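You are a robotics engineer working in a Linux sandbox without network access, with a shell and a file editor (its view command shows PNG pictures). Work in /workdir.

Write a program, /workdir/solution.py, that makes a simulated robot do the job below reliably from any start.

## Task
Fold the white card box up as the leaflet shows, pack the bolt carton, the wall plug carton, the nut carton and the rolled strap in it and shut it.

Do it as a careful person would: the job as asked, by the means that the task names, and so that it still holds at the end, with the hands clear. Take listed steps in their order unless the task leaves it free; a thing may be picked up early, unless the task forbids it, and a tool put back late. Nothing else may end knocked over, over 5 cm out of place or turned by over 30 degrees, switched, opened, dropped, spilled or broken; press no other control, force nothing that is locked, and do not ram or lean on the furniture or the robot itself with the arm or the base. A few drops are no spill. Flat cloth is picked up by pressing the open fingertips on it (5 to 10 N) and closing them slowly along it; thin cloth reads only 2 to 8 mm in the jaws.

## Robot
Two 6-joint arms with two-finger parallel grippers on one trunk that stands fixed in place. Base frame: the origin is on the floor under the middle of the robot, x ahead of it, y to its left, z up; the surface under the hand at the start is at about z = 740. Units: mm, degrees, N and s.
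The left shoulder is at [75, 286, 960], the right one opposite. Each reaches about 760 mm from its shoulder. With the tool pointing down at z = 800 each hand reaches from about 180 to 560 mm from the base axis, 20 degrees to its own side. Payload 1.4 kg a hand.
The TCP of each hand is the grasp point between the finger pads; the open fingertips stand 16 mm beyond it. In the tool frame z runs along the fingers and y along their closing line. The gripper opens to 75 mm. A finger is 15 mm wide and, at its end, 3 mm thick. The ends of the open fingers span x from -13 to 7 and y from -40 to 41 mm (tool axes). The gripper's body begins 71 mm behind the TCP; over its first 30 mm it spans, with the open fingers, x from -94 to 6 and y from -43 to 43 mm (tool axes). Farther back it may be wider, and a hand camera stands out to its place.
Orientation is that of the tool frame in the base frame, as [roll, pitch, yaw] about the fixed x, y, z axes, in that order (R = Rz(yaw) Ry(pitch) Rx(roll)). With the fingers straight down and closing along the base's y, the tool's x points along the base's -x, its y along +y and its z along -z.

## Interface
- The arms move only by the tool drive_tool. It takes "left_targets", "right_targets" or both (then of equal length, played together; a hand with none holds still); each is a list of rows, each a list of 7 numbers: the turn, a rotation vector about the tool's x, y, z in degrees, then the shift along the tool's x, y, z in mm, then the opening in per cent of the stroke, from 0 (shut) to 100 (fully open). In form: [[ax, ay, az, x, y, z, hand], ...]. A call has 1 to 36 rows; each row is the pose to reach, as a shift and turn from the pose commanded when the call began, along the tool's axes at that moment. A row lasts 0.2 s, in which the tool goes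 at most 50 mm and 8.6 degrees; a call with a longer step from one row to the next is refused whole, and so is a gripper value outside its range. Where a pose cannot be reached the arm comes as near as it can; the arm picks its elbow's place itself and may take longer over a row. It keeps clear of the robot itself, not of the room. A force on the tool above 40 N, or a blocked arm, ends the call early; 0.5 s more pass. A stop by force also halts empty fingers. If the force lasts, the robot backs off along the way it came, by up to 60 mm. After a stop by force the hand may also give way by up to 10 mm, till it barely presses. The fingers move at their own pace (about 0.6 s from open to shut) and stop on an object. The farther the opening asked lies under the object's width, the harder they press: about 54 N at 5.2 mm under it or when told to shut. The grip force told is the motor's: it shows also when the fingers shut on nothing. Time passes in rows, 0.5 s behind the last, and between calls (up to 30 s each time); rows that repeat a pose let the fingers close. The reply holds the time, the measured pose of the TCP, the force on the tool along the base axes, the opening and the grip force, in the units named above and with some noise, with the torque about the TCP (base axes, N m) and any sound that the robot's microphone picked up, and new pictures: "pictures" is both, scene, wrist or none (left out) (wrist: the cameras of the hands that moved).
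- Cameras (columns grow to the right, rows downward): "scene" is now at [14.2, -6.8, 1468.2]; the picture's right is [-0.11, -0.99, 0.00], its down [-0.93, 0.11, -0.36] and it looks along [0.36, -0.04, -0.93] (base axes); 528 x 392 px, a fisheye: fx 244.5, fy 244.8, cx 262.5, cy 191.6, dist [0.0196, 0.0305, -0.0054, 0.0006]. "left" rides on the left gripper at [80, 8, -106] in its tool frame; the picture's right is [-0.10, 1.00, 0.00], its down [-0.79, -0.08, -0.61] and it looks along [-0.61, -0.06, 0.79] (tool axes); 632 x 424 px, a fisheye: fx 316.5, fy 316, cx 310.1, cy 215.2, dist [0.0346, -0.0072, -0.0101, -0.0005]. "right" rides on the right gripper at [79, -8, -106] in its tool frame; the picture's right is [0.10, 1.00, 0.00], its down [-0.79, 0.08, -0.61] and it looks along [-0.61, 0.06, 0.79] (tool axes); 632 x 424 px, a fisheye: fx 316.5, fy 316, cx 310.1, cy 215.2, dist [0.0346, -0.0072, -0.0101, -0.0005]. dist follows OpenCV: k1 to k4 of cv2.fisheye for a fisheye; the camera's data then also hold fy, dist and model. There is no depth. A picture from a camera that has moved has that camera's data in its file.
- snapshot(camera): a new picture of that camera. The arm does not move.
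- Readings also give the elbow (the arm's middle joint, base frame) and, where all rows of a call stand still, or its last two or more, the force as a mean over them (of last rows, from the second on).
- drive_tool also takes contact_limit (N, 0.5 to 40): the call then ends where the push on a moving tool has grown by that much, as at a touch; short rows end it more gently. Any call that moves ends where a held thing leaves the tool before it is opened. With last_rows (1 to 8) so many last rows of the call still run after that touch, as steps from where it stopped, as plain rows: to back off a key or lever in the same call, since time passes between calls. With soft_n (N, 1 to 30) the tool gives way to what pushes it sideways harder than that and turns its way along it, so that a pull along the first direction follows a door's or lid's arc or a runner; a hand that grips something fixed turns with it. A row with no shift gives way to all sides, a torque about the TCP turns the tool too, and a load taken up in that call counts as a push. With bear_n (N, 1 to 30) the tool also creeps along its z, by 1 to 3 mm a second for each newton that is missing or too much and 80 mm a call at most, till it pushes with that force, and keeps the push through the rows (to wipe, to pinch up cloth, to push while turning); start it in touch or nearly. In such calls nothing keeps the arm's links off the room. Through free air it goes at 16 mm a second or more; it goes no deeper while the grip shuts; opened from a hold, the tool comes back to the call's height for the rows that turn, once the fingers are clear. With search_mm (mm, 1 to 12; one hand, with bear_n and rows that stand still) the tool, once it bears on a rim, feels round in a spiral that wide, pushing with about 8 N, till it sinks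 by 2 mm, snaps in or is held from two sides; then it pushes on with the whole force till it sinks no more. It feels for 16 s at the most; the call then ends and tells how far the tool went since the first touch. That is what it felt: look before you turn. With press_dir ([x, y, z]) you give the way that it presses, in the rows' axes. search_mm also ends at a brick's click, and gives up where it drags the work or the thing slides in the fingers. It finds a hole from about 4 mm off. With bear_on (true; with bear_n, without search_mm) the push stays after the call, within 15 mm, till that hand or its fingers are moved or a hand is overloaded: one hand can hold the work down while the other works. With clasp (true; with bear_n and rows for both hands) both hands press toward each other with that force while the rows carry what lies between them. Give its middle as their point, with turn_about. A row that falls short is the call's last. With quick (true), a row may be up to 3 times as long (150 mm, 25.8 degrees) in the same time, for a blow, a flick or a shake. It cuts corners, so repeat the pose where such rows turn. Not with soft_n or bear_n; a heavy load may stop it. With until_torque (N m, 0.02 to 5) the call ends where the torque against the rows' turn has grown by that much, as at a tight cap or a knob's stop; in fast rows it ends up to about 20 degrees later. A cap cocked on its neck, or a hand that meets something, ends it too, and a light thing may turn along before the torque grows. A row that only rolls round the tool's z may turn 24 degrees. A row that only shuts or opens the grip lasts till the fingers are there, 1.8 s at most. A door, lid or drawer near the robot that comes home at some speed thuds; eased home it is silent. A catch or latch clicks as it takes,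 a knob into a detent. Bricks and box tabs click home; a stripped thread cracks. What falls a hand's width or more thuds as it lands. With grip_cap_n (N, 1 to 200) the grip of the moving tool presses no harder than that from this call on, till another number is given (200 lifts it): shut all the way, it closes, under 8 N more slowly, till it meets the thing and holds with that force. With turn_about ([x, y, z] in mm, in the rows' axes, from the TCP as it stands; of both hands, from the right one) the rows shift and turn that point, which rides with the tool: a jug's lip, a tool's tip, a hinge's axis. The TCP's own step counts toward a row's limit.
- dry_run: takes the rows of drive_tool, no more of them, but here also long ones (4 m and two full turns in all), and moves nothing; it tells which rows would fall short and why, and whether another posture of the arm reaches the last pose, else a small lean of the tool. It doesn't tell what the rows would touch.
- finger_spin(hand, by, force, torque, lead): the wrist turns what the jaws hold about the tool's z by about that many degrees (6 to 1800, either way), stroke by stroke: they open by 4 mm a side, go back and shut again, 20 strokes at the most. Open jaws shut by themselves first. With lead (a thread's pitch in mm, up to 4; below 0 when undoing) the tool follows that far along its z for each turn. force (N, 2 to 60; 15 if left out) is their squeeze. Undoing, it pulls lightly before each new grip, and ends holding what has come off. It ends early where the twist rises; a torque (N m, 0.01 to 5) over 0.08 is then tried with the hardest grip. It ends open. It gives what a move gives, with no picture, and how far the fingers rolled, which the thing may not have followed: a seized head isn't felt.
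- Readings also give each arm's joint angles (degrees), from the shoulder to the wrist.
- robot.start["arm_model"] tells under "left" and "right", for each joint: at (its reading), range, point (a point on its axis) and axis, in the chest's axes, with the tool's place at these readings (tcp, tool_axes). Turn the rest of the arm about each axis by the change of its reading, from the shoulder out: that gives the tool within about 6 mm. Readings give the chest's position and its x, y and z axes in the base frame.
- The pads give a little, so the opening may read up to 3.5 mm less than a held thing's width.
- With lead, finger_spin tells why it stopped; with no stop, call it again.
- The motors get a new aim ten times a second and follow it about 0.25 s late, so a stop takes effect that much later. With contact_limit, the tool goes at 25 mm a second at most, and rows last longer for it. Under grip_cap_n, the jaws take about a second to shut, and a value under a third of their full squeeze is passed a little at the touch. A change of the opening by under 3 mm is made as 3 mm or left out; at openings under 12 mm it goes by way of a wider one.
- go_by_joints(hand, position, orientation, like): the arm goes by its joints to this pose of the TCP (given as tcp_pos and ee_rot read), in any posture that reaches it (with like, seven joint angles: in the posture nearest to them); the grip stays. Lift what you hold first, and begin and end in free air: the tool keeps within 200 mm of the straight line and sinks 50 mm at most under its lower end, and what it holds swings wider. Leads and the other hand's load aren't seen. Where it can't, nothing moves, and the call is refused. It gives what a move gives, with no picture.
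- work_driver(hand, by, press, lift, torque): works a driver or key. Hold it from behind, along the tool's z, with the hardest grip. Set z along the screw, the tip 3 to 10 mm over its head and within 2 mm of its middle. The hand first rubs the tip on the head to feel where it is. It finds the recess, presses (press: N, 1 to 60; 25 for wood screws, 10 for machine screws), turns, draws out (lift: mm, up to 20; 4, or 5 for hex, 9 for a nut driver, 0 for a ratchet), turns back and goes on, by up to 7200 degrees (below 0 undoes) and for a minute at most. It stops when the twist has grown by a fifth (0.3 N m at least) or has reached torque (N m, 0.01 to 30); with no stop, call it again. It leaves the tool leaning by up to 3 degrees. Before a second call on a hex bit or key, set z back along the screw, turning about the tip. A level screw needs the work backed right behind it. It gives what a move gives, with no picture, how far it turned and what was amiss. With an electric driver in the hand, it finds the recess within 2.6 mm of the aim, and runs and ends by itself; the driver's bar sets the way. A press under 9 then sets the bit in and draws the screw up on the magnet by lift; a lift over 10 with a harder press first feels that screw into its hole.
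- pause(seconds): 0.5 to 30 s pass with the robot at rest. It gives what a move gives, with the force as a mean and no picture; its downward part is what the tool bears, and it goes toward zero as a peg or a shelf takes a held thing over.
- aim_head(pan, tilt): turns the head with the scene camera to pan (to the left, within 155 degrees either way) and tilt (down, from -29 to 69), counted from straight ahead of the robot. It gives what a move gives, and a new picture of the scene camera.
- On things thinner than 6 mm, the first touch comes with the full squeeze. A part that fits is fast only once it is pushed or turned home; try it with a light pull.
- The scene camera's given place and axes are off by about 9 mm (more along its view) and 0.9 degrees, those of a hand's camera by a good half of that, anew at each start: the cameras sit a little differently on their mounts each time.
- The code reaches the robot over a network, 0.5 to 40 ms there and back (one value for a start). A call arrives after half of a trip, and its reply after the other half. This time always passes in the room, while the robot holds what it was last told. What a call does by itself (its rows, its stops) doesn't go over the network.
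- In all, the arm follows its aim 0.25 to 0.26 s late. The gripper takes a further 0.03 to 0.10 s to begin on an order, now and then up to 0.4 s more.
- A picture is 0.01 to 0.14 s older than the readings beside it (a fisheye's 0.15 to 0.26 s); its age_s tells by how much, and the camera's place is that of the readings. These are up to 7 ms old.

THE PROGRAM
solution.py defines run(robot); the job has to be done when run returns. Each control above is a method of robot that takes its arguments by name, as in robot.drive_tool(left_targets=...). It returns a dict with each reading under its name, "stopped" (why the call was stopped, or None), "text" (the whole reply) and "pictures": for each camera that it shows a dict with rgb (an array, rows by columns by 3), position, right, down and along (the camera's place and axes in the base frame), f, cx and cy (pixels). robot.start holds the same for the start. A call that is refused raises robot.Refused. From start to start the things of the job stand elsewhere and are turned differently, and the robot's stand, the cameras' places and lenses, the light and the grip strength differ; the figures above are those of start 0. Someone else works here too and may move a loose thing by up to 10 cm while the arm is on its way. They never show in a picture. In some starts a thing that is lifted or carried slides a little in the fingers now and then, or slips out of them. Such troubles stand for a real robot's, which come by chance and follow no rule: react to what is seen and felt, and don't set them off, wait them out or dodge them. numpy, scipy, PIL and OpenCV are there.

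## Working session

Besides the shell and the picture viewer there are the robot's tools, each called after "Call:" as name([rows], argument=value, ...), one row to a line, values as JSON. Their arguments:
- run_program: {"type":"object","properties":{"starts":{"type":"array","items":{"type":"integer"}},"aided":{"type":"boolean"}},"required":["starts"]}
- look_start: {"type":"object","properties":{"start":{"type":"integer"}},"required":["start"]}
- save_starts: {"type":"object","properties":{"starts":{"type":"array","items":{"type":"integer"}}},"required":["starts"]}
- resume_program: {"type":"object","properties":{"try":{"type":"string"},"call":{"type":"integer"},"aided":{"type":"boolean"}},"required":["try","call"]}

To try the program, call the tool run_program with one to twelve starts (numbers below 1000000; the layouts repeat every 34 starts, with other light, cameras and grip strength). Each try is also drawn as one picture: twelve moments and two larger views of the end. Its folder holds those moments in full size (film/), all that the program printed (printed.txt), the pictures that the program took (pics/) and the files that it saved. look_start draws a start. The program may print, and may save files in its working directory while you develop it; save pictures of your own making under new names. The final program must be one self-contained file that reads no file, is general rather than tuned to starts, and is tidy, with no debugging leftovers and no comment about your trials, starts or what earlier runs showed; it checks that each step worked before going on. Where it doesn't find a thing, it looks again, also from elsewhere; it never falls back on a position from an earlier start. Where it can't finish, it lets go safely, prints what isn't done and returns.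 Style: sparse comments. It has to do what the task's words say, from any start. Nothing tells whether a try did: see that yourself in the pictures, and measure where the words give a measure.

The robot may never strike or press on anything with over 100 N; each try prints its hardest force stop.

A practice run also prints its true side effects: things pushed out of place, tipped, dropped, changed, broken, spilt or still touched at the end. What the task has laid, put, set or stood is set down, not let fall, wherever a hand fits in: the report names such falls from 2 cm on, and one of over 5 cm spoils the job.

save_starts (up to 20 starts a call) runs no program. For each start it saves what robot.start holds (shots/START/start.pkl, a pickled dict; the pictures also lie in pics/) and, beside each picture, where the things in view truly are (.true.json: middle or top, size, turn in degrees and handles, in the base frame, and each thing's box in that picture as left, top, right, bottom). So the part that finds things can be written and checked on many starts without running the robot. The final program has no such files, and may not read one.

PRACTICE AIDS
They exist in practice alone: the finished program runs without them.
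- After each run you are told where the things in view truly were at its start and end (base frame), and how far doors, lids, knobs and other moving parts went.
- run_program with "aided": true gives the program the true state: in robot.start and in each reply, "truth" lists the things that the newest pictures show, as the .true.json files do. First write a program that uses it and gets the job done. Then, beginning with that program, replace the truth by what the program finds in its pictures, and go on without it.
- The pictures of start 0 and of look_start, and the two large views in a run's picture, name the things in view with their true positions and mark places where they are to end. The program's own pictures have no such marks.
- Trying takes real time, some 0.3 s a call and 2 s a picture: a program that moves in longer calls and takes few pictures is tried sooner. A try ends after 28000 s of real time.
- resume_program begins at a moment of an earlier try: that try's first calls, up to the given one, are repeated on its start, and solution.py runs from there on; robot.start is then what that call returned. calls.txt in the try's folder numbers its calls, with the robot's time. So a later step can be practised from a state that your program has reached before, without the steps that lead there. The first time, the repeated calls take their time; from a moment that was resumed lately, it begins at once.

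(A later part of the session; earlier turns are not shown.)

```bash
cd /workdir && cat dev/lib2.py dev/lib3.py
```

```text
def clearance(b, a, q, opening):
    balls = arm_beads(a.chain, q, opening)
    return np.array([min(card_gaps(balls, unfold(b.B, b.ang)).values()), bead_gap(balls, b.other(a).beads()),
                     min((balls[:, 2] - balls[:, 3]).min() - 740, plate_gap(balls))])

def between(q0, q1, step=7):
    return list(np.linspace(q0, q1, int(np.abs(q1 - q0).max() / step) + 2)[1:])

def travel(b, a, T, opening):
    q0, q1 = a.aimed, a.solve(T)
    if q1 is None: raise Failed(f'{a.h} cannot reach {T[:3, 3]}')
    wide = max(opening, a.opening)
    need = np.minimum(np.minimum(clearance(b, a, q0, a.opening), clearance(b, a, q1, opening)) - 3, [12, 30, 10])
    best = None
    for height in (0, 45, 80, 120, 170, 230, 290):
        vias = [a.chain.ik(pose(UP * max(0, 740 + height - apply(G, TIP)[2])) @ G, q)[0] for G, q in ((a.goal, q0), (T, q1))]
        legs = between(q0, vias[0], 3), between(*vias), between(vias[1], q1, 3)
        gaps = [a.opening] * len(legs[0]) + list(np.linspace(a.opening, opening, len(legs[1]))) + [opening] * len(legs[2])
        qs = sum(legs, [])
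        short = min((clearance(b, a, q, g) - need).min() for q, g in zip(qs, gaps))
        if best is None or short > best[0]: best = short, qs, gaps, height
        if short >= 0: break
    if best[0] < 0: print('   TIGHT', a.h, best[0], best[3], need)
    a.move([a.chain.fk(q)[0] for q in best[1][:-1]] + [T], best[2], step=45, still=1)

def hold(b, a, p, R, opening=0, force=22, z=3):
    travel(b, a, b.at([*p, z + 15], R), opening)
    a.move([b.at([*p, z], R)] * 3, force=np.outer([0.1, 0.5, 1], -UP * force), step=8)
    b.say(a, 'hold')

def release(a, dz=20):
    a.move([a.goal, pose([0, 0, dz]) @ a.goal], point=a.point)

def drag(b, a, p, R, B1, force=14):
    hold(b, a, p, R, 75, force)
    T = B1 @ inv(b.B) @ a.goal
    d = unit(T[:3, 3] - a.goal[:3, 3]) * 0.4 * force
    a.move([a.goal, T], force=d - UP * force, step=14, still=1)
    a.move(T, force=-UP * force); release(a); b.B = B1

def radial(s, t): return np.array([s * np.cos(np.radians(t)), 0, np.sin(np.radians(t))])

def catch(b, a, edge, inward, R, P, push=12):
    """poses and forces that set the pad against a flat panel's edge and begin to lift it"""
    p0 = np.array([*(edge - 6 * inward)[:2], -4])
    travel(b, a, b.at([*p0[:2], 14], R, P), 75)
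    a.move(b.at(p0, R, P), step=9, point=P, still=1)
    zs = [-4, -4, -4, -3.2, -2.4, -1.6, -0.8, 0, 2, 4, 6]
    return [b.at([*edge[:2], z], R, P) for z in zs], [min(1, 0.5 + 0.5 * i) * push * b.B[:3, :3] @ inward for i in range(len(zs))]

def side_lift(b, a, s, V, R, push=12):
    out = np.array([s, 0, 0.]); hinge = np.array([s * 101.5, V, 1.5]); P = lowtip(R, 75); Rb = b.B[:3, :3]
    Ts, Fs = catch(b, a, hinge + 53 * out, -out, R, P, push)
    ts = np.arange(14, 51, 6.)
    def T(t, d=0): return b.at(hinge + 53 * radial(s, t) - 4 * UP + d, R, P)
    def F(t): return Rb @ (-push * np.clip((85 - t) / 75, 0, 1) * radial(s, 0.5 * t) + 2 * radial(s, t + 90))
    a.move(Ts + [T(t) for t in ts], force=Fs + [F(t) for t in ts], step=8, point=P, still=2); b.look('', (a.h,))
    a.move([T(t, out * (50 - t) / 3) for t in (40, 28)], point=P, still=1); b.look('rest', (a.h,))

def side_over(b, a, s, V, R, t0, t1=150):
    out = np.array([s, 0, 0.]); hinge = np.array([s * 101.5, V, 1.5])
    Rb = b.B[:3, :3]; sg = np.sign(R[:, 1] @ out)
    def op(t): return np.interp(t, [70, 120], [75, 25])
    def P(t): return np.array([0, sg * op(t) / 2, 16])
    edge = hinge + 53 * radial(s, t0); h = min(16, edge[2] - 1)
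    def tip(t):
        w = np.clip((t - 65) / 20, 0, 1)
        return (hinge + 53 * radial(s, t) + R[:, 2] * h / -R[2, 2]) * (1 - w) + w * (hinge + 37 * radial(s, t) + 1.5 * radial(s, t - 90))
    def T(t, d=0): return b.at(tip(t) + d, R, P(t))
    def F(t): return Rb @ (-3 * np.clip((80 - t) / 55, 0, 1) * radial(s, 0.5 * t) + np.interp(t, [t0, 50, 135, 150], [0, 3, 3, 6]) * radial(s, t + 90))
    travel(b, a, T(t0, 9 * out + (h + 8) * UP), 75)
    ts = np.r_[np.linspace(t0, 136, int((136 - t0) / 7) + 2), np.linspace(138, t1, 7)]
    a.move([T(t0, 9 * out)] + [T(t) for t in ts], [75] + [op(t) for t in ts], force=[F(t0) * 0] + [F(t) for t in ts], step=9, point=P(t1), still=2)
    b.say(a, f'{t1}'); b.call('pause', seconds=5); b.look('', (a.h,))
    ts = (120, 100, 80, 74)
    a.move([T(t) for t in ts], [op(t) for t in ts], still=1); b.look('rest', (a.h,))
    a.move(pose(45 * UP) @ a.goal)

def side(b, a, s):
    name = 'near side' if s < 0 else 'far side'; R = aim(8, 0 if s < 0 else 180, 90)
    for attempt in range(4):
        t0 = b.ang.get(name, 0)
        if t0 > 70: return
        if t0 < 14: side_lift(b, a, s, 5 + 5 * s, R)
        else: side_over(b, a, s, 5 + 5 * s, R, t0)

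def ear(b, a, s, t, top=150, wait=8):
    end = 'near' if s < 0 else 'far'; name = f"{end} {'front' if t < 0 else 'back'} ear"
    x, z = np.array([0, s * t, 0.]), np.array([-s, 0, 0.])
    G = place([s * 134, t * (106 if s < 0 else 118), 1.5], np.array([x, np.cross(z, x), z]).T)
    def T(side, angle, up=0): return unfold(b.B, {end + ' side': side, name: angle})[name] @ G @ pose([0, 0, -up])
    s0, t0 = (b.ang[end + ' side'] + 87) / 2, b.ang.get(name, 0)
    travel(b, a, T(s0, t0, 32), 36)
    a.move(T(s0, t0), still=1); a.grip(0)
    a.move([pose(-1.5 * UP) @ T(86, x) for x in np.linspace(t0, top, 29)], still=2); b.call('pause', seconds=wait)
    a.move([T(s0, x) for x in np.linspace(top, 88, 10)]); a.grip(30)
    a.move(T(s0, 88, 35), still=1); b.look('rest', (a.h,))

def front_point(wall, curl, r):
    """Point on the outer face of the front panels, r along them from the floor's crease."""
    name = 'wall' if r < 53 else 'inner'
    return apply(unfold(np.eye(4), {'wall': wall, 'top': curl / 2, 'inner': curl / 2})[name], [0, -76.6 - r, 0])

def front_lift(b, a, U=-20, lean=16, push=10, rise=77):
    R = aim(lean, 90, 180); P = lowtip(R, 75); Rb = b.B[:3, :3]; inward = np.array([0, 1., 0])
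    Ts, Fs = catch(b, a, np.array([U, -187.5, 0]), inward, R, P, push)
    def at(h): return np.array([U, -187.5 + 1.25 * (111 - np.sqrt(111 ** 2 - h ** 2)), h])
    hs = np.arange(14, rise + 1, 7.)
    a.move(Ts + [b.at(at(h), R, P) for h in hs], force=Fs + [Rb @ (inward * push * (1 - 0.6 * h / rise) + UP * 1.5 * h / rise) for h in hs], step=9, point=P, still=5)
    b.look('up', (a.h,))
    a.move([b.at(at(0.7 * rise) - 8 * inward, R, P), b.at(at(0.5 * rise) - 25 * inward, R, P)], point=P, still=1); b.look('lifted', (a.h,))

def lowtip(R, opening):
    P = np.array([0, opening / 2, 16.])
    Q = P * [1, -1, 1]
    return P if (R @ P)[2] < (R @ Q)[2] else Q

def front_pose(wall, top, inner): return unfold(np.eye(4), dict(wall=wall, top=top, inner=inner))['inner']

def front_crease(b, a, U=-20, tilt=45, bend=92):
    G = place([U, -187.5 + 18, 1.5], rx(90) @ aim(tilt, 0, 180))
    R = (front_pose(42, 5, 5) @ G)[:3, :3]; P = lowtip(R, 36); slope = rx(-52) @ [0, 1, 0]
    w0 = b.ang['wall']
    def edge(w, c): return apply(front_pose(w, c / 2, c / 2), [U, -187.5, 0])
    p0 = edge(w0, 0) + 18 * slope
    travel(b, a, b.at(p0 + [0, -30, 25], R, P), 36)
    a.move([b.at(p0 + [0, -14, 0], R, P)] + [b.at(edge(w, 10 * (w - w0) / (42 - w0)) + 18 * slope, R, P) for w in np.linspace(w0, 42, 5)], point=P, step=12)
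    b.look('under', (a.h,))
    a.move([b.B @ front_pose(42, 5, 5) @ G @ pose([0, np.sign(P[1]) * -(g - 3) / 2, 0]) for g in (24, 12, 3, 3)], [24, 12, 3, 0], still=2); b.say(a, 'pinched'); b.look('', (a.h,))
    a.move([b.B @ front_pose(np.interp(t, [0, 0.6], [42, 4]), 5, 5 + t * (bend - 5)) @ G for t in np.linspace(0, 1, 14)], still=2)
    b.call('pause', seconds=3); b.say(a, 'bent'); b.look('bent', (a.h,))
    T = b.B @ front_pose(15, 0, 0.62 * bend) @ G
    a.move(T, still=1); a.grip(30); a.move(T @ pose([0, 0, -35])); b.look('creased', (a.h,))

def roll_plan(b, U, tilt, w0, t0, i0, end_lean=2):
    """poses, openings, forces"""
    plan = []
    def add(A, lean, gap, corner, push, down):
        R = rx(lean) @ aim(tilt * np.clip((52 - lean) / 35, 0, 1) * (gap > 0), 0, 180)
        P = np.array([5 * np.clip((52 - lean) / 10, 0, 1) * (gap > 0), gap / 2 + corner, 16])
        plan.append((b.at(A + [U, 0, 0], R, P), gap, b.B[:3, :3] @ [0, push, -down]))
    for wall in np.linspace(w0, 86, 11):
        lean = np.interp(wall, [30, 70], [46, 52]); f = np.interp(wall, [w0, 45], [1, 3.5])
        A = front_point(wall, 0, 52.9) + 9 * rx(-max(wall, 104 - lean)) @ [0, 1, 0]
        add(A, lean, 0, 3, f * np.sin(np.radians(wall)) + 1, -f * np.cos(np.radians(wall)))
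    add(front_point(85, 0, 52) , 52, 8, 3, 2, 0)
    #      wall, top, inner, r, push, down
    keys = np.array([(84, t0, i0, 0, 2, 0), (82, t0 + 3, i0 + 12, 20, 2, 1), (82, 8, i0 + 22, 38, 2, 2), (82, 13, 88, 39, 2, 3), (86, 22, 112, 39, 2, 4), (90, 55, 105, 39, 2, 3), (90, 90, 90, 39, 1, 1)], float)
    for j, (k0, k1) in enumerate(zip(keys, keys[1:])):
        n = int(max(np.abs(k1 - k0)[:3].max(), (k1 - k0)[:3].sum(), (k1 - k0)[3] * 1.3) / 7) + 1
        for t in np.arange(j > 0, n + 1) / n:
            wall, top, inner, r, push, down = k0 + t * (k1 - k0)
            A = apply(front_pose(wall, top, inner), [0, -136.3 - r, 0]); B = front_point(wall, 0, 42)
            lean = np.clip(np.degrees(np.arctan2(*(A - B)[:0:-1])), end_lean, 52); y = rx(lean) @ [0, 1, 0]
            corner = np.interp(wall + top + inner + lean, [170, 190], [3, 0])
            gap = (A - (B if lean > end_lean + 0.1 else front_point(wall, 0, 52.9))) @ y - corner
            add(A, lean, gap, corner, push, down)
    return plan

def play(a, plan, **k):
    Ts, gaps, Fs = zip(*plan)
    a.move(list(Ts), list(gaps), force=list(Fs), step=14, **k)

def roll(b, Rt, talk=True):
    plan = roll_plan(b, -15, 42, b.ang['wall'], b.ang['top'], b.ang['inner'])
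    T0 = plan[0][0]
    travel(b, Rt, pose(b.B[:3, :3] @ [0, -40, 12]) @ T0, 0); Rt.move(pose(b.B[:3, :3] @ [0, -12, 0]) @ T0)
    cuts = [0, 11, 17] + list(range(21, len(plan), 4)) + [len(plan)] if talk else [0, len(plan)]
    for i, j in zip(cuts, cuts[1:]):
        play(Rt, plan[i:j], still=1)
        T = inv(b.B) @ Rt.tool; g = b.now['right_opening']; G = inv(b.B) @ Rt.goal
        print(j, 'tip', apply(T, [0, g / 2, 16])[1:], apply(G, [0, Rt.opening / 2, 16])[1:], 'F', Rt.force[1:], 'op', g, round(Rt.opening), b.now['right_grasp_force'])
        b.look('', ('right',))

def outer(wall, top, inner, r):
    """Point on the inner panel's outer face, r from its crease."""
    return apply(front_pose(wall, top, inner), [0, -136.3 - r, 0])

def top_lift(b, a, U=-20, lean=16, push=12, opening=32):
    R = aim(lean, 90, 180); P = lowtip(R, opening); Rb = b.B[:3, :3]; inward = np.array([0, 1., 0])
    edge = np.array([U, -187.5, 0]); p0 = np.array([U, -193.5, -4])
    travel(b, a, b.at([*p0[:2], 14], R, P), opening)
    a.move(b.at(p0, R, P), step=9, point=P, still=1)
    zs = [-4, -4, -4, -3.2, -2.4, -1.6, -0.8, 0, 2, 4, 6]
    Ts = [b.at([*edge[:2], z], R, P) for z in zs]; Fs = [min(1, 0.5 + 0.5 * i) * push * Rb @ inward for i in range(len(zs))]
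    def rad(t): return rx(-t) @ [0, -1, 0]
    def T(t, d=0): return b.at([U, -129.6, 1.5] + 58 * rad(t) - 4 * UP + d, R, P)
    def F(t): return Rb @ (-push * np.clip((85 - t) / 75, 0, 1) * rad(0.5 * t) + 2 * rad(t + 90))
    ts = np.arange(14, 57, 6.)
    a.move(Ts + [T(t) for t in ts], force=Fs + [F(t) for t in ts], step=8, point=P, still=2); b.look('', (a.h,))
    a.move([T(t, -inward * (56 - t) / 3) for t in (44, 30)], point=P, still=1); b.look('rest', (a.h,))

def sweep(b, a, U, edge, slope, ts, depth=10, back=25):
    """Closed fingers carry a panel's edge along; slope is the panel's own."""
    plan = []
    for t in ts:
        lean = np.interp(slope(t), [30, 70], [46, 52]); f = np.interp(t - ts[0], [0, 25], [1, 3.5])
        A = edge(t) + depth * rx(-max(slope(t), 104 - lean)) @ [0, 1, 0]
        plan.append((b.at(A + [U, 0, 0], rx(lean) @ aim(0, 0, 180), [0, 3, 16]), 0, b.B[:3, :3] @ (f * rx(-t) @ UP + [0, 1, 0])))
    T0 = plan[0][0]
    travel(b, a, pose(b.B[:3, :3] @ [0, -back, 12]) @ T0, 0); a.move(pose(b.B[:3, :3] @ [0, -12, 0]) @ T0)
    return plan

def roll_plan(b, U, tilt, w0, t0, i0, end_lean=2):
    plan = []
    def add(A, lean, gap, corner, push, down):
        R = rx(lean) @ aim(tilt * np.clip((52 - lean) / 35, 0, 1) * (gap > 0), 0, 180)
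        P = np.array([5 * np.clip((52 - lean) / 10, 0, 1) * (gap > 0), gap / 2 + corner, 16])
        plan.append((b.at(A + [U, 0, 0], R, P), gap, b.B[:3, :3] @ [0, push, -down]))
    for wall in np.linspace(w0, 86, 11):
        lean = np.interp(wall, [30, 70], [48, 52]); f = np.interp(wall, [w0, 45], [1, 3.5])
        A, d = front_point(wall, 0, 52.9), rx(-max(wall, 104 - lean)) @ [0, 1, 0]
        A = A + d * min(9, (A[2] - 2.5) / -d[2], 3 + (wall - w0) / 7 + w0 / 3)
        add(A, lean, 0, 3, f * np.sin(np.radians(wall)) + 2, -f * np.cos(np.radians(wall)) * (wall > w0))
    add(front_point(85, 0, 52) , 52, 8, 3, 2, 0)
    #      wall, top, inner, r, push, down
    keys = np.array([(84, t0, i0, -4, 2, 0), (82, t0 + 9, i0 + 3, 14, 2, 1), (82, t0 + 16, i0 + 6, 32, 2, 2), (82, 85, 16, 35, 2, 3), (86, 88, 46, 36, 2, 4), (90, 82, 78, 37, 2, 3), (90, 88, 92, 37, 1, 1)], float)
    for j, (k0, k1) in enumerate(zip(keys, keys[1:])):
        n = int(max(np.abs(k1 - k0)[:3].max(), (k1 - k0)[:3].sum(), (k1 - k0)[3] * 1.3) / 7) + 1
        for t in np.arange(j > 0, n + 1) / n:
            wall, top, inner, r, push, down = k0 + t * (k1 - k0)
            A = apply(front_pose(wall, top, inner), [0, -136.3 - r, 0]); B = front_point(wall, 0, 42)
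            lean = np.clip(np.degrees(np.arctan2(*(A - B)[:0:-1])), end_lean, 52); y = rx(lean) @ [0, 1, 0]
            corner = np.interp(wall + top + inner + lean, [170, 190], [3, 0])
            gap = (A - (B if lean > end_lean + 0.1 else front_point(wall, 0, 52.9))) @ y - corner
            add(A, lean, gap, corner, push, down)
    return plan
```

```bash
cd /workdir && cat dev/lib4.py dev/lib5.py; for i in 21 22 23; do echo "--- exp$i"; cat dev/exp$i.py; done
```

```text
def tilt_up(b, a, top=75, side=28):
    G = place([0, -73.3, 30], aim(side, 0, 180))
    travel(b, a, b.B @ G @ pose([0, 0, -50]), 32)
    a.move(b.B @ G, still=1); a.grip(5)
    def T(t): return b.B @ turn(np.array([0, 76.6, 1.5]), [-1, 0, 0], t) @ G
    a.move([T(t) for t in np.linspace(0, top, 16)], force=-2 * UP, still=2); b.call('pause', seconds=3); b.look('tilted', (a.h,)) if 0 else None
    a.move([T(t) for t in np.linspace(top, 0, 16)], still=2); a.grip(30)
    a.move(a.goal @ pose([0, 0, -55]), still=1); b.look('back up', ('scene', a.h))

def wall_grip(b, a, U=-55, side=42):
    G = place([U, -73.3, 27], aim(side, 0, 180))
    travel(b, a, b.B @ pose([0, 0, 45]) @ G, 32)
    a.move(b.B @ G, still=1); a.grip(4); b.say(a, 'grip')
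    return G

def slide(b, a, G, B1, down=3):
    a.move([blend(b.B, B1, t) @ G for t in np.linspace(0, 1, 14)], force=-down * UP, still=2); b.B = B1

def tipped(B, t): return B @ turn(np.array([0, -78, 0.]), [1, 0, 0], t)

def wing(b, a, s, top=148, tilt=10):
    name = 'near wing' if s < 0 else 'far wing'
    out = np.array([s, 0, 0.]); z = np.array([0, -1., 0]) * np.cos(np.radians(tilt)) - out * np.sin(np.radians(tilt))
    y = -unit(np.cross(z, out)); G = place([s * 131, 232, 1.5], np.array([np.cross(y, z), y, z]).T)
    e0, t0, B = b.ang['back'], b.ang.get(name, 0), b.B
    def T(t, up=0): return unfold(B, {**b.ang, 'back': e0 - 1, 'lid': 0, name: t})[name] @ G @ pose([0, 0, -up])
    travel(b, a, T(t0, 48), 60); b.look('before', (a.h,))
    a.move(T(t0), still=1); a.grip(0); b.look('pinched', (a.h,))
    a.move([T(t) for t in np.linspace(t0, top, 29)], still=2); b.call('pause', seconds=4); b.look('bent', (a.h,)); b.say(a)
    a.move([T(t) for t in np.linspace(top, 88, 10)]); a.grip(30)
    a.move(T(88, 48), still=1); b.look('rest ' + name, (a.h,))

def flap(b, a, top=105, tilt=22):
    z = np.array([np.sin(np.radians(tilt)), -np.cos(np.radians(tilt)), 0]); y = np.array([0, 0, -1.])
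    G = place([-10, 293, 1.5], np.array([np.cross(y, z), y, z]).T)
    now = np.array([b.ang['back'], b.ang['lid'], b.ang.get('flap', 0)])
    def T(s, up=0): return unfold(b.B, dict(zip(('back', 'lid', 'flap'), s)))['flap'] @ G @ pose([0, 0, -up])
    travel(b, a, T(now, 40), 40); a.move(T(now), still=1); a.grip(0); b.look('pinched', (a.h,))
    for s, wait in (((32, 64, 10), 3), ((28, 24, 50), 0), ((25, 20, top), 3), ((30, 26, 0.56 * top), 0)):
        a.move([T(x) for x in np.linspace(now, s, 16)], still=1); now = s
        if wait: b.call('pause', seconds=wait); b.look('bent', (a.h,))
    a.grip(30); a.move(T(now, 45), still=1); b.look('rest flap', (a.h,))

def touching(poses, name, point, R, opening=0, P=TIP):
    """Tool pose with the tips at a panel's point, backed off its outer face until the hand just touches it."""
    hand, out = hand_beads(opening), -poses[name][:3, 2]
    p = apply(poses[name], point) + 70 * out
    for _ in range(12):
        T = place(p, R, P)
        p = p - out * card_gaps(np.c_[apply(T, hand[:, :3]), hand[:, 3]], {name: poses[name]})[name]
    return place(p, R, P)

def lid_up(b, a, holder, G, tilt=20, crease=52):
    B = b.B
    def tipped(t): return B @ turn(np.array([0, -78, 0.]), [1, 0, 0], t) @ G
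    def T(back, lid):
        e = back + lid; heading = np.interp(e, [40, 130], [-30, -88])
        R = B[:3, :3] @ aim(np.interp(e, [40, 130], [56, 48]), heading, heading + 270)
        return touching(unfold(B, dict(back=back, lid=lid, flap=2)), 'flap' if e < 70 else 'lid', [np.interp(e, [60, 130], [-10, 15]), np.interp(e, [50, 70, 120], [292, 270, 220]), 0], R)
    holder.move([tipped(t) for t in np.linspace(0, tilt, 6)], still=1)
    T0 = T(20, 6)
    travel(b, a, pose(b.B[:3, :3] @ [-15, 55, 0]) @ T0, 0); a.move(T0, still=1); b.look('under', (a.h,))
    holder.move([tipped(t) for t in np.linspace(tilt, 0, 6)], force=-3 * UP, still=1); b.look('down', (a.h,))
    states = [(t, 8) for t in np.linspace(20, 89, 12)]
    a.move([T(*s) for s in states], step=20, still=2); b.call('pause', seconds=4); b.look('bent', (a.h,))
    a.move([T(*s) for s in ((75, 6), (65, 4), (55, 2), (44, 0), (33, 0))], still=1); b.look('back up', (a.h,))

ITEMS = {'bolt carton': (36, (-28, -26)), 'wall plug carton': (40, (-52, 30)), 'nut carton': (40, (22, 30)), 'rolled strap': (48, (60, -24))}

def ease(a, path):
    """Least margin of the joints along a path."""
    q, worst = a.solve(path[0]), 99
    for T in path:
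        if q is None: return -99
        q, miss = a.chain.ik(T, q)
        worst = min(worst, (q - a.chain.lo).min(), (a.chain.hi - q).min(), q[2] - 35, plate_gap(arm_beads(a.chain, q, 40)) - 6, 99 - 99 * miss)
    return worst

def item_pose(b, name):
    t = b.things[name]; return pose([*t['centre'][:2], t['centre'][2] - 11], rz(t['yaw']))

def pull(b, a, name, to):
    I = item_pose(b, name); d = I[:2, 3] - a.chain.point[0, :2]; az = np.degrees(np.arctan2(d[1], d[0]))
    lean = np.interp(np.linalg.norm(d), [520, 690], [20, 46]); R = aim(lean, az, az + 180)
    T = place(I[:3, 3] + 22 * UP, R, [7, 0, 16]); way = np.r_[to - I[:2, 3], 0]
    travel(b, a, pose(20 * UP) @ T, 24)
    a.move([T] * 3, force=np.outer([0.1, 0.5, 1], -UP * 8), step=8); b.say(a, 'press')
    a.move([T, pose(way) @ T], force=4 * unit(way) - 8 * UP, step=14, still=1); b.say(a, 'pulled'); a.move(a.goal, force=-6 * UP); release(a, 45); b.look('pulled', (a.h,))
    print('  ', name, I[:3, 3], '->', b.things[name]['centre'], b.things[name]['yaw'], 'want', to)

def pack(b, a, name):
    width, slot = ITEMS[name]
    for lean in range(8, 46, 4):
        G = place([3, 0, 8], aim(lean, 0, 180)); P = b.B @ pose([*slot, 3]) @ G
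        if ease(a, [pose(75 * UP) @ P, P]) > 10: break
    for attempt in range(2):
        I = item_pose(b, name)
        options = [I @ pose(R=rz(f)) @ G for f in (range(0, 360, 30) if 'strap' in name else (0, 180))]
        m, T = max(((ease(a, [pose(50 * UP) @ T, T]), T) for T in options), key=lambda x: x[0])
        if m > 6: break
        d = I[:2, 3] - a.chain.point[0, :2]; pull(b, a, name, a.chain.point[0, :2] + 470 * unit(d))
    travel(b, a, pose(35 * UP) @ T, min(75, width + 30))
    a.move(T, step=15, still=2); F0 = a.force; a.grip(width - 4); b.say(a, name)
    a.move(pose(55 * UP) @ T, step=15, still=3, carrying=True); print('   weight', b.now.get('right_mean force'), b.now['right_grasp_force'])
    q0, q1 = a.aimed, a.solve(pose(75 * UP) @ P)
    if not a.move([blend(a.goal, pose(75 * UP) @ P, t) for t in np.linspace(0.1, 1, 10)], still=1, carrying=True):
        a.grip(60); b.look('lost', ('scene', a.h,)); return pack(b, a, name)
    b.look('over', (a.h,))
    a.move(P, step=15, still=2, force=-UP); b.say(a, 'set'); a.grip(width + 8); a.move(pose(70 * UP) @ P, step=20, still=1); b.look('packed', (a.h,))
    print('  ', name, apply(inv(b.B), b.things[name]['centre']), b.things[name]['yaw'], lean)

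def shut(b, A, B, gap=62):
    F = b.B; Rb = F[:3, :3]; P = np.array([0, -gap / 2, 16.]); v = Rb[:, 1]
    def panels(back, lid, flap=56): return unfold(F, dict(back=back, lid=lid, flap=flap))
    def rear(back, lid, s):
        poses = panels(back, lid); n, d = poses['lid'][:3, 2], poses['lid'][:3, 1]
        return touching(poses, 'lid', [0, 129.9 + s, 0], Rb @ aim(52, -90, 180), gap, P), gap, 110 / (s + 50 * (back < 88)) * (n - 0.4 * d)
    stop = F @ place([0, -79, 36], aim(56, 60, 150))
    travel(b, B, pose(-20 * v) @ stop, 0); B.move(stop, force=1.5 * v, step=10, still=1)
    b0, l0 = b.ang['back'], b.ang['lid']
    plan = [rear(*x) for x in np.r_[np.linspace((b0, l0, 70), (90, l0 + 10, 52), 14), np.linspace((90, l0 + 13, 51), (90, 58, 43), 8)]]
    travel(b, A, pose(30 * v) @ plan[0][0], gap); A.move(plan[0][0], point=P)
    play(A, plan[:7], point=P); b.look('half', (B.h,)); B.move(stop, force=3.5 * v)
    play(A, plan[7:14], point=P, still=1); b.look('back', (B.h,))
    play(A, plan[14:], point=P, still=2); b.look('lid', (B.h, A.h)); b.say(A); b.say(B); b.mark('lid low')
    B.move([stop, pose(-45 * v) @ stop], step=10, still=1); b.look('free', (B.h,)); b.say(A)
    def front(lam, th, f, r=28):
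        poses = panels(90, 90 - lam, th); T = touching(poses, 'flap', [0, 273 + r, 0], Rb @ aim(46, 60, 150))
        return T, 0, f * unit(apply(F, [0, 76.6, 55]) - apply(T, TIP))
    lam, th = 90 - b.ang['lid'], b.ang['flap']; F = b.B
    plan = [front(*x) for x in ((lam, th, 0), (lam, th + 6, 3), (lam, th + 16, 5), (lam, 85, 7), (lam, 98, 7), (27, 112, 7), (23, 112, 7), (19, 110, 7), (15, 108, 7))]
    T0 = plan[0][0]; B.move([pose(-45 * v + 85 * UP) @ stop, T0 @ pose([0, 0, -20])]); b.look('near', (B.h,))
    for i, j in ((0, 3), (3, 6), (6, 9)):
        play(B, plan[i:j], still=1); b.look('flap', (B.h,)); b.say(B); b.say(A)
    A.move(pose(-9 * UP) @ A.goal, force=A.push - 2 * UP, point=P, still=1); b.look('follow', (B.h,))
    B.move([B.goal, pose(-25 * v + 8 * UP) @ B.goal], step=8, still=1); b.look('let go', (B.h,)); b.mark('tucked')
    R = Rb @ aim(36, 60, 150)
    path = [touching(panels(90, lid), 'lid', [0, 250, 0], R) for lid in (66, 76, 83, 90, 90)]
    B.move([pose(55 * UP) @ B.goal] + path, force=np.outer([0, 0, 2, 5, 6, 12], -UP), step=14, still=2); b.look('pressed', (B.h,)); b.say(B)
    A.move([A.goal, A.goal @ pose([0, 0, -50])], point=P); b.look('left off', (A.h,))
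    B.move([B.goal, pose(60 * UP) @ B.goal], step=12, still=1); b.look('right off', (A.h, B.h,))
    b.call('pause', seconds=20); b.look('later', (A.h, B.h, 'scene'))
--- exp21
FAKE = {'turned': {'back': 38, 'lid': 0}, 'rest near wing': {'near wing': 86}, 'rest far wing': {'far wing': 86}, 'rest flap': dict(flap=62)}
def run(robot):
    b = Bot(robot); L, Rt = b.left, b.right
    b.resume('049_start0', 203)
    G = place([-55, -73.3, 27], aim(40, 0, 180))
    travel(b, L, L.chain.fk(np.array([-40, 15, 100, 60, 90, 0.]))[0], 36)
    B = pose([400, 215, 740], rz(60))
    slide(b, Rt, G, B); slide(b, Rt, G, tipped(B, 20), 1); b.look('turned', ('scene', 'right')); b.mark('turned')
    wing(b, L, -1); b.mark('near')
    wing(b, L, 1); b.mark('far')
    travel(b, L, L.chain.fk(np.array([-40, 15, 100, 60, 90, 0.]))[0], 36)
    slide(b, Rt, G, B, 1)
    slide(b, Rt, G, pose([425, 210, 740], rz(28))); b.look('turned', ('scene', 'right')); b.mark('back again')
    flap(b, L); b.mark('flap')
--- exp22
FAKE = {'turned': {'back': 38, 'lid': 0}, 'rest near wing': {'near wing': 86}, 'rest far wing': {'far wing': 86}, 'rest flap': dict(flap=62, lid=24)}
def run(robot):
    b = Bot(robot); L, Rt = b.left, b.right
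    b.resume('050_start0', 221)
    b.things = pickle.load(open('/workdir/dev/layouts.pkl', 'rb'))[0]
    G = place([-55, -73.3, 27], aim(40, 0, 180))
    B = pose([400, 215, 740], rz(60)); b.ang['back'] = 39
    wing(b, L, 1); b.mark('far')
    travel(b, L, L.chain.fk(np.array([-40, 15, 100, 60, 90, 0.]))[0], 36)
    slide(b, Rt, G, B, 1)
    slide(b, Rt, G, pose([425, 210, 740], rz(28))); b.look('turned', ('scene', 'right')); b.mark('back again')
    flap(b, L)
    travel(b, L, L.chain.fk(np.array([-50, 15, 100, 60, 90, 0.]))[0], 36); b.mark('flap')
    slide(b, Rt, G, pose([395, 110, 740], rz(38))); Rt.grip(30); Rt.move(pose(50 * UP) @ Rt.goal, still=1); b.look('placed', ('scene', 'right')); b.mark('placed')
    for name in ('rolled strap', 'nut carton', 'wall plug carton', 'bolt carton'):
        pack(b, Rt, name); b.mark(name)
--- exp23
FAKE = {'lid': dict(lid=60)}
def run(robot):
    b = Bot(robot); L, Rt = b.left, b.right
    b.resume('051_start0', 289)
    b.things = pickle.load(open('/workdir/dev/layouts.pkl', 'rb'))[0]
    pack(b, Rt, 'nut carton'); b.mark('nut')
    pack(b, Rt, 'bolt carton'); b.mark('packed')
    G = wall_grip(b, Rt, -45, 36); slide(b, Rt, G, pose([410, 140, 740], rz(15)), 1); Rt.grip(24); Rt.move(pose(50 * UP) @ Rt.goal, still=1); b.look('placed', ('scene', 'right')); b.mark('placed')
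    shut(b, L, Rt); b.mark('end')
```

```bash
cd /workdir && cat dev/sight.py dev/vt.py dev/show.py
```

```text
NAMES = list(PANELS)
SLOTS = [np.array([(s * 38, -72), (s * 38, -67), (s * 74, -67), (s * 74, -72)][::s], float) for s in (1, -1)]
CORNER = np.array([-170, -200])


def label_map():
    """Which panel each square millimetre of the flat blank belongs to, -1 for none."""
    labels = np.full((530, 341), -1, np.int32)
    for k, name in enumerate(NAMES):
        cv2.fillPoly(labels, [np.int32((PANELS[name][3] - CORNER) * 16)], k, shift=4)
    return labels


LABELS = label_map()


def label_at(p):
    i = np.clip(np.nan_to_num(p[..., :2] - CORNER).round(), 0, [340, 529]).astype(int)
    return LABELS[i[..., 1], i[..., 0]]


def make_edges(length=16):
    """Short pieces of the blank's cut edges and creases."""
    rows = []
    for k, name in enumerate(NAMES):
        parent, at, axis, outline = PANELS[name]
        for ring in [outline] + SLOTS * (parent is None):
            for a, b in zip(ring, np.roll(ring, -1, 0)):
                size = np.linalg.norm(b - a)
                if size < 9:
                    continue
                t, n = (b - a) / size, int(np.ceil(size / length))
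                out = np.array([t[1], -t[0]])
                for s in (np.arange(n) + 0.5) / n:
                    p = a + t * (1.5 + s * (size - 3))
                    other = label_at(p + 1.6 * out) if ring is outline else -1
                    if other < 0 or NAMES[other] == parent:
                        rows.append([k, other >= 0, *p, CARD / 2, *(t * (size - 3) / n / 2), 0, *out, 0])
    rows = np.array(rows)
    return rows[:, 0].astype(int), rows[:, 1] > 0, rows[:, 2:5], rows[:, 5:8], rows[:, 8:]


EDGE_PANEL, EDGE_CREASE, EDGE_AT, EDGE_HALF, EDGE_OUT = make_edges()


def carried_by(name):
    return [name] + [n for k in NAMES if PANELS[k][0] == name for n in carried_by(k)]


EDGE_ON = {name: np.isin(EDGE_PANEL, [NAMES.index(n) for n in carried_by(name)]) for name in NAMES}


def first_card(eye, points, poses):
    """Distance from the eye to the first panel along the rays to the points."""
    rays = points - eye
    rays /= np.linalg.norm(rays, axis=1)[:, None]
    nearest = np.full(len(points), np.inf)
    for k, T in enumerate(poses):
        e, d = (eye - T[:3, 3]) @ T[:3, :3], rays @ T[:3, :3]
        t = (CARD / 2 - e[2]) / (d[:, 2] + 1e-9)
        hit = (t > 0) & (t < nearest) & (label_at(e + t[:, None] * d) == k)
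        nearest[hit] = t[hit]
    return nearest


class View(Camera):
    """A picture made ready for finding the card's edges in it."""

    def __init__(self, pic):
        super().__init__(pic)
        self.read = self.T
        self.grey = cv2.GaussianBlur(self.rgb[..., 2].astype(np.float32), (0, 0), 0.7) + 12

    def mask(self, balls):
        """Notes where the robot hides the view."""
        hidden = np.zeros(self.grey.shape, np.uint8)
        q = apply(inv(self.T), balls[:, :3])
        far = np.linalg.norm(q, axis=1)
        keep = (far > 1.1 * balls[:, 3]) & (q[:, 2] > 0.15 * far)
        for (u, v), r in zip(self.pixel(q[keep]), np.arcsin(balls[keep, 3] / far[keep]) * self.f[0]):
            cv2.circle(hidden, (int(u), int(v)), int(1.1 * r + 2), 1, -1)
        rgb = self.rgb.astype(int)
        dark = (rgb.max(2) < 0.42 * np.percentile(rgb.max(2), 92)) & (rgb[..., 0] < 1.3 * rgb[..., 2] + 6)
        dark = cv2.dilate(cv2.morphologyEx(dark.astype(np.uint8), cv2.MORPH_OPEN, np.ones((7, 7))), np.ones((5, 5)))
        near = cv2.dilate(hidden, np.ones((31, 31)))
        v, u = np.indices(hidden.shape)
        rim = np.hypot(u - self.c[0], v - self.c[1]) > RIM * self.f[0]
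        self.hidden = (hidden | (dark & near) | rim).astype(np.float32)

    def edges(self, frame, angles, among=None):
        """The pieces of edge that should show: index, place, pixel, half length and normal in pixels, and
        whether the card should be the brighter side."""
        poses = np.array(list(unfold(frame, angles).values()))
        i = np.arange(len(EDGE_AT)) if among is None else np.flatnonzero(among)
        bend = np.array([angles.get(n, 0) for n in NAMES])[EDGE_PANEL[i]]
        i = i[~EDGE_CREASE[i] | (bend > 40)]
        R, eye, crease = poses[EDGE_PANEL[i], :3, :3], self.T[:3, 3], EDGE_CREASE[i]
        p, half, out = (np.einsum('nij,nj->ni', R, x[i]) for x in (EDGE_AT, EDGE_HALF, EDGE_OUT))
        p += poses[EDGE_PANEL[i], :3, 3]
        sight = eye - p
        far = np.linalg.norm(sight, axis=1)
        across = np.cross(half, sight)
        across *= (np.sign((across * out).sum(1)) / (np.linalg.norm(across, axis=1) + 1e-9))[:, None]
        open_beyond = np.isinf(first_card(eye, p + across * (3 + far / 150)[:, None], poses))
        face = R[:, :, 2] * np.sign((R[:, :, 2] * sight).sum(1))[:, None]
        p = p + CARD / 2 * np.where(crease[:, None], across, face)
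        clear = first_card(eye, p, poses) > far - 5
        uv = self.project(p)
        t = self.project(p + half) - uv
        size = np.linalg.norm(t, axis=1)
        normal = t[:, ::-1] * [1, -1] / (size[:, None] + 1e-9)
        normal *= np.sign(((self.project(p + across) - uv) * normal).sum(1))[:, None]
        sure = open_beyond | ((out * sight).sum(1) > 0.25 * far)
        ok = clear & (open_beyond | ~crease) & (size > 0.8) & (self.sample(self.hidden, uv, 1) < 0.5)
        return [x[ok] for x in (i, p, uv, t, normal, sure)]

    @staticmethod
    def sample(image, uv, outside):
        return map_coordinates(image, [uv[..., 1], uv[..., 0]], order=1, cval=outside)

    def contrast(self, uv, t, normal, sure, reach):
        """Offsets along the normals and the step in brightness at each."""
        s = np.arange(-reach - 1, reach + 1.01, 0.5)
        q = uv[:, None, None] + s[:, None, None] * normal[:, None, None] + np.linspace(-1, 1, 7)[:, None] * t[:, None, None]
        level = self.sample(self.grey, q, 1).mean(2)
        step = (level[:, :-4] - level[:, 4:]) / np.maximum(level[:, :-4], level[:, 4:])
        hidden = self.sample(self.hidden, q[:, :, ::3], 1).max(2) > 0.1
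        return s[2:-2], np.where(sure[:, None], step, np.abs(step)) * ~(hidden[:, :-4] | hidden[:, 4:])


RIM = 1.09
FAINT = 0.045


class Belief:
    """Where the box is, how it is folded, and how far off the arms' readings and the cameras' mounts are."""

    def __init__(self):
        spreads = {'box': [1, 1, 1], 'bench': [3], 'head': [5, 5, 7, 0.7, 0.7, 0.7]}
        for h in HANDS:
            spreads.update({h + ' zero': [1, 1, 1, 1.8, 1.8, 2.5], h + ' slack': [1] * 6,
                            h + ' mount': [3, 3, 4, 0.4, 0.4, 0.4]})
        spreads.update({name: [0.3] for name in NAMES[1:]})
        ends = np.cumsum([len(s) for s in spreads.values()])
        self.index = {k: np.arange(e - len(s), e) for (k, s), e in zip(spreads.items(), ends)}
        self.x = np.zeros(ends[-1])
        self.P = np.diag(np.concatenate(list(spreads.values())) ** 2.0)
        self['bench'] = 740

    def __getitem__(self, key):
        x = self.x[self.index[key]]
        return x if len(x) > 1 else x[0]

    def __setitem__(self, key, value):
        self.x[self.index[key]] = value

    def spread(self, key):
        return np.sqrt(np.diag(self.P)[self.index[key]]).max()

    def reset(self, key, value, spread):
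        i = self.index[key]
        self.x[i], self.P[i], self.P[:, i] = value, 0, 0
        self.P[i, i] = np.square(spread)

    def loosen(self, key, spread):
        i = self.index[key]
        self.P[i, i] += np.square(spread)

    @property
    def frame(self):
        x, y, yaw = self['box']
        return pose([x, y, self['bench']], rz(yaw))

    @property
    def angles(self):
        return {name: self[name] for name in NAMES[1:]}

    def aim_view(self, view, arm):
        """Puts the view's camera where it is believed to be. Gives the motions that its unknowns stand for."""
        T, moves, key = view.read, [], 'head'
        if arm:
            key, q = arm.h + ' mount', arm.joints
            true, pts, axes = arm.chain.fk(q + self[arm.h + ' zero'] + self[arm.h + ' slack'])
            T = true @ inv(arm.chain.fk(q)[0]) @ T
            moves = [(i, p, a) for k in (' zero', ' slack') for i, p, a in zip(self.index[arm.h + k], pts, axes)]
        view.T = T = T @ pose(self[key][:3], rot(self[key][3:]))
        return moves + [(i, p, a) for i, p, a in zip(self.index[key], [None] * 3 + [T[:3, 3]] * 3, [*T[:3, :3].T] * 2)]

    def slopes(self, view, moves, i, p, normal):
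        """How far each piece of edge moves in the picture with each unknown."""
        uv = view.project(p)
        g = np.stack([((view.project(p + 0.1 * e) - uv) * normal).sum(1) * 10 for e in np.eye(3)], 1)

        def slope(at, axis):
            return g @ axis if at is None else np.radians((np.cross(axis, p - at) * g).sum(1))
        J = np.zeros((len(p), len(self.x)))
        for k, at, axis in moves:
            J[:, k] = -slope(at, axis)
        J[:, self.index['box']] = np.c_[g[:, :2], slope(self.frame[:3, 3], np.eye(3)[2])]
        J[:, self.index['bench']] = g[:, 2:]
        for name, T in list(unfold(self.frame, self.angles).items())[1:]:
            _, at, axis, _ = PANELS[name]
            J[:, self.index[name][0]] = EDGE_ON[name][i] * slope(apply(T, at), T[:3, :3] @ axis)
        return J

    def fit(self, views, rounds=(40, 25, 14, 8, 5, 3, 2.5), skip=()):
        """Fits the model's edges to the pictures. Gives the number of edges found and of those looked for."""
        x0, weight, P = self.x.copy(), np.linalg.inv(self.P), self.P
        among = ~np.any([EDGE_ON[n] for n in skip] + [EDGE_CREASE & False], 0)
        for widest in rounds:
            J, miss, noise, looked = [], [], [], 0
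            for view, arm in views:
                moves = self.aim_view(view, arm)
                i, p, uv, t, normal, sure = view.edges(self.frame, self.angles, among)
                slopes = self.slopes(view, moves, i, p, normal)
                reach = np.clip(2.5 * np.sqrt(((slopes @ self.P) * slopes).sum(1)), 2.5, widest)
                s, step = view.contrast(uv, t, normal, sure, np.ceil(widest))
                peak = (step >= np.roll(step, 1, 1)) & (step >= np.roll(step, -1, 1)) & (step > FAINT)
                peak[:, [0, -1]] = False
                k = (peak * np.sqrt(np.clip(step, 0, 0.5)) * np.maximum(0, 1 - (s / reach[:, None]) ** 2 * 0.6)
                     * (np.abs(s) <= reach[:, None])).argmax(1)
                n = np.flatnonzero(k > 0)
                a, b, c = (step[n, k[n] + d] for d in (-1, 0, 1))
                J.append(slopes[n])
                miss.append(s[k[n]] + 0.25 * (a - c) / (a - 2 * b + c - 1e-9))
                noise.append(np.hypot(np.maximum(0.5, reach[n] / 5), 150 / np.linalg.norm(p[n] - view.T[:3, 3], axis=1))
                             * np.clip(0.15 / b, 1, 2))
                looked += sure.sum()
            J, miss, noise = np.vstack(J), np.concatenate(miss), np.concatenate(noise)
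            dx = np.zeros(len(x0))
            for soft in (16, 4, 1.5, 1, 1):
                w = 1 / (noise ** 2 + (miss - J @ dx) ** 2 / soft)
                P = np.linalg.inv(weight + (J.T * w) @ J)
                dx = P @ (J.T @ (w * miss) - weight @ (self.x - x0))
            self.x = self.x + dx
        for view, arm in views:
            self.aim_view(view, arm)
        self.P = (P + P.T) / 2
        return int((np.abs(miss - J @ dx) < 1.5 * noise).sum()), int(looked)

    def scan(self, views, name, angles, slack=1.5):
        """How well the pictures show the panel at each of the angles."""
        scores = np.zeros(len(angles))
        for view, _ in views:
            for k, angle in enumerate(angles):
                i, _, uv, t, normal, sure = view.edges(self.frame, {**self.angles, name: angle}, EDGE_ON[name] & ~EDGE_CREASE)
                step = np.clip(view.contrast(uv, t, normal, sure, slack)[1].max(1), 0, 0.2) / 0.2
                scores[k] += ((step - np.where(sure, 0.35, 0.15)) * np.minimum(np.linalg.norm(t, axis=1) / 6, 1)).sum()
        return scores
"""offline vision tests"""
import sys,pickle,glob,time,numpy as np
src=''.join(open(f'/workdir/dev/{f}.py').read() for f in ('base','model','arm','sight'))
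exec(src)
np.set_printoptions(suppress=True,linewidth=190,precision=1)
SHORT = {'left side': 'near side', 'right side': 'far side', 'left front ear': 'near front ear', 'right front ear': 'far front ear', 'left back ear': 'near back ear', 'right back ear': 'far back ear', 'front wall': 'wall', 'wall top': 'top', 'inner wall': 'inner', 'back wall': 'back', 'lid': 'lid', 'lid flap': 'flap', 'left lid wing': 'near wing', 'right lid wing': 'far wing'}
class B0: pass
def setup(start=0):
    b=B0(); b.now=pickle.load(open(f'/workdir/shots/{start}/start.pkl','rb')); b.left,b.right=Arm(b,'left'),Arm(b,'right'); return b
def truth(now):
    ang={SHORT[t['name'][15:]]:t['now'] for t in now.get('truth',[]) if 'now' in t and t['name'][15:] in SHORT}
    box=[t for t in now.get('truth',[]) if t['name']=='white card box']
    return (box[0]['centre'][:2]+[box[0]['yaw']] if box else None),ang
def make_view(b,bel,cam,pic):
    v=View(pic); arm=None if cam=='scene' else getattr(b,cam)
    bel.aim_view(v,arm); balls=[]
    for a in (b.left,b.right):
        s=arm_beads(a.chain,a.joints+bel[a.h+' zero']+bel[a.h+' slack']*(a is arm),b.now[a.h+'_opening'])
        if a is arm: s=s[np.linalg.norm(s[:,:3]-v.T[:3,3],axis=1)>60]
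        else: s[:,3]+=4
        balls.append(s)
    v.mask(np.vstack(balls)); return v,arm
def draw(v,bel,K=1.0,flip=True):
    im=v.rgb[...,::-1].copy(); im[v.hidden>0]=im[v.hidden>0]*[1,0.7,1]
    im=cv2.resize(im,None,fx=K,fy=K,interpolation=cv2.INTER_AREA if K<1 else cv2.INTER_CUBIC)
    i,p,uv,t,n,sure=v.edges(bel.frame,bel.angles); s,st=v.contrast(uv,t,n,sure,1.5)
    for a,d,su,g in zip(uv,t,sure,st.max(1)):
        col=((0,200,0) if su else (255,160,0)) if g>FAINT else ((0,0,255) if su else (0,160,255))
        cv2.line(im,tuple(np.int32(((a-d*.6+.5)*K-.5)*16)),tuple(np.int32(((a+d*.6+.5)*K-.5)*16)),col,1,cv2.LINE_AA,4)
    return np.ascontiguousarray(im[::-1,::-1]) if flip else im
def montage(ims,w=3):
    H,W=max(i.shape[0] for i in ims),max(i.shape[1] for i in ims)
    ims=[np.pad(i,((0,H-i.shape[0]),(0,W-i.shape[1]),(0,0))) for i in ims]; w=min(w,len(ims))
    while len(ims)%w: ims.append(ims[0]*0)
    cv2.imwrite('/workdir/pics/m.png',np.vstack([np.hstack(ims[i:i+w]) for i in range(0,len(ims),w)]))
"""show.py RUN scale n1 n2 ... : pictures of a try by call number (a-b for ranges)"""
import sys,glob,cv2,pickle,numpy as np
run=sorted(glob.glob(f'/workdir/runs/{sys.argv[1]}*'))[0]
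sc=float(sys.argv[2]); L=pickle.load(open(run+'/log.pkl','rb'))
ims=[]
for a in sys.argv[3:]:
  only=a[-1] if a[-1] in 'lrs' else ''
  r=[int(x) for x in a.rstrip('lrs').split('-')]
  for l in L:
    if r[0]<=l['n']<=r[-1]:
      for c,p in l['now']['pictures'].items():
        if only and c[0]!=only: continue
        im=p['rgb'][...,::-1]
        im=im[::-1,::-1] if c!='scene' else cv2.resize(im[30:206,110:374],(632,424),interpolation=cv2.INTER_CUBIC)
        im=cv2.resize(np.ascontiguousarray(im),None,fx=sc,fy=sc,interpolation=cv2.INTER_AREA); cv2.putText(im,f"{l['n']} {c}",(3,14),0,0.5,(0,0,255),1); ims.append(im)
w=max(1,int(1600/ims[0].shape[1])); w=min(w,len(ims))
while len(ims)%w: ims.append(ims[0]*0)
cv2.imwrite('/workdir/pics/m.png',np.vstack([np.hstack(ims[i:i+w]) for i in range(0,len(ims),w)]))
```

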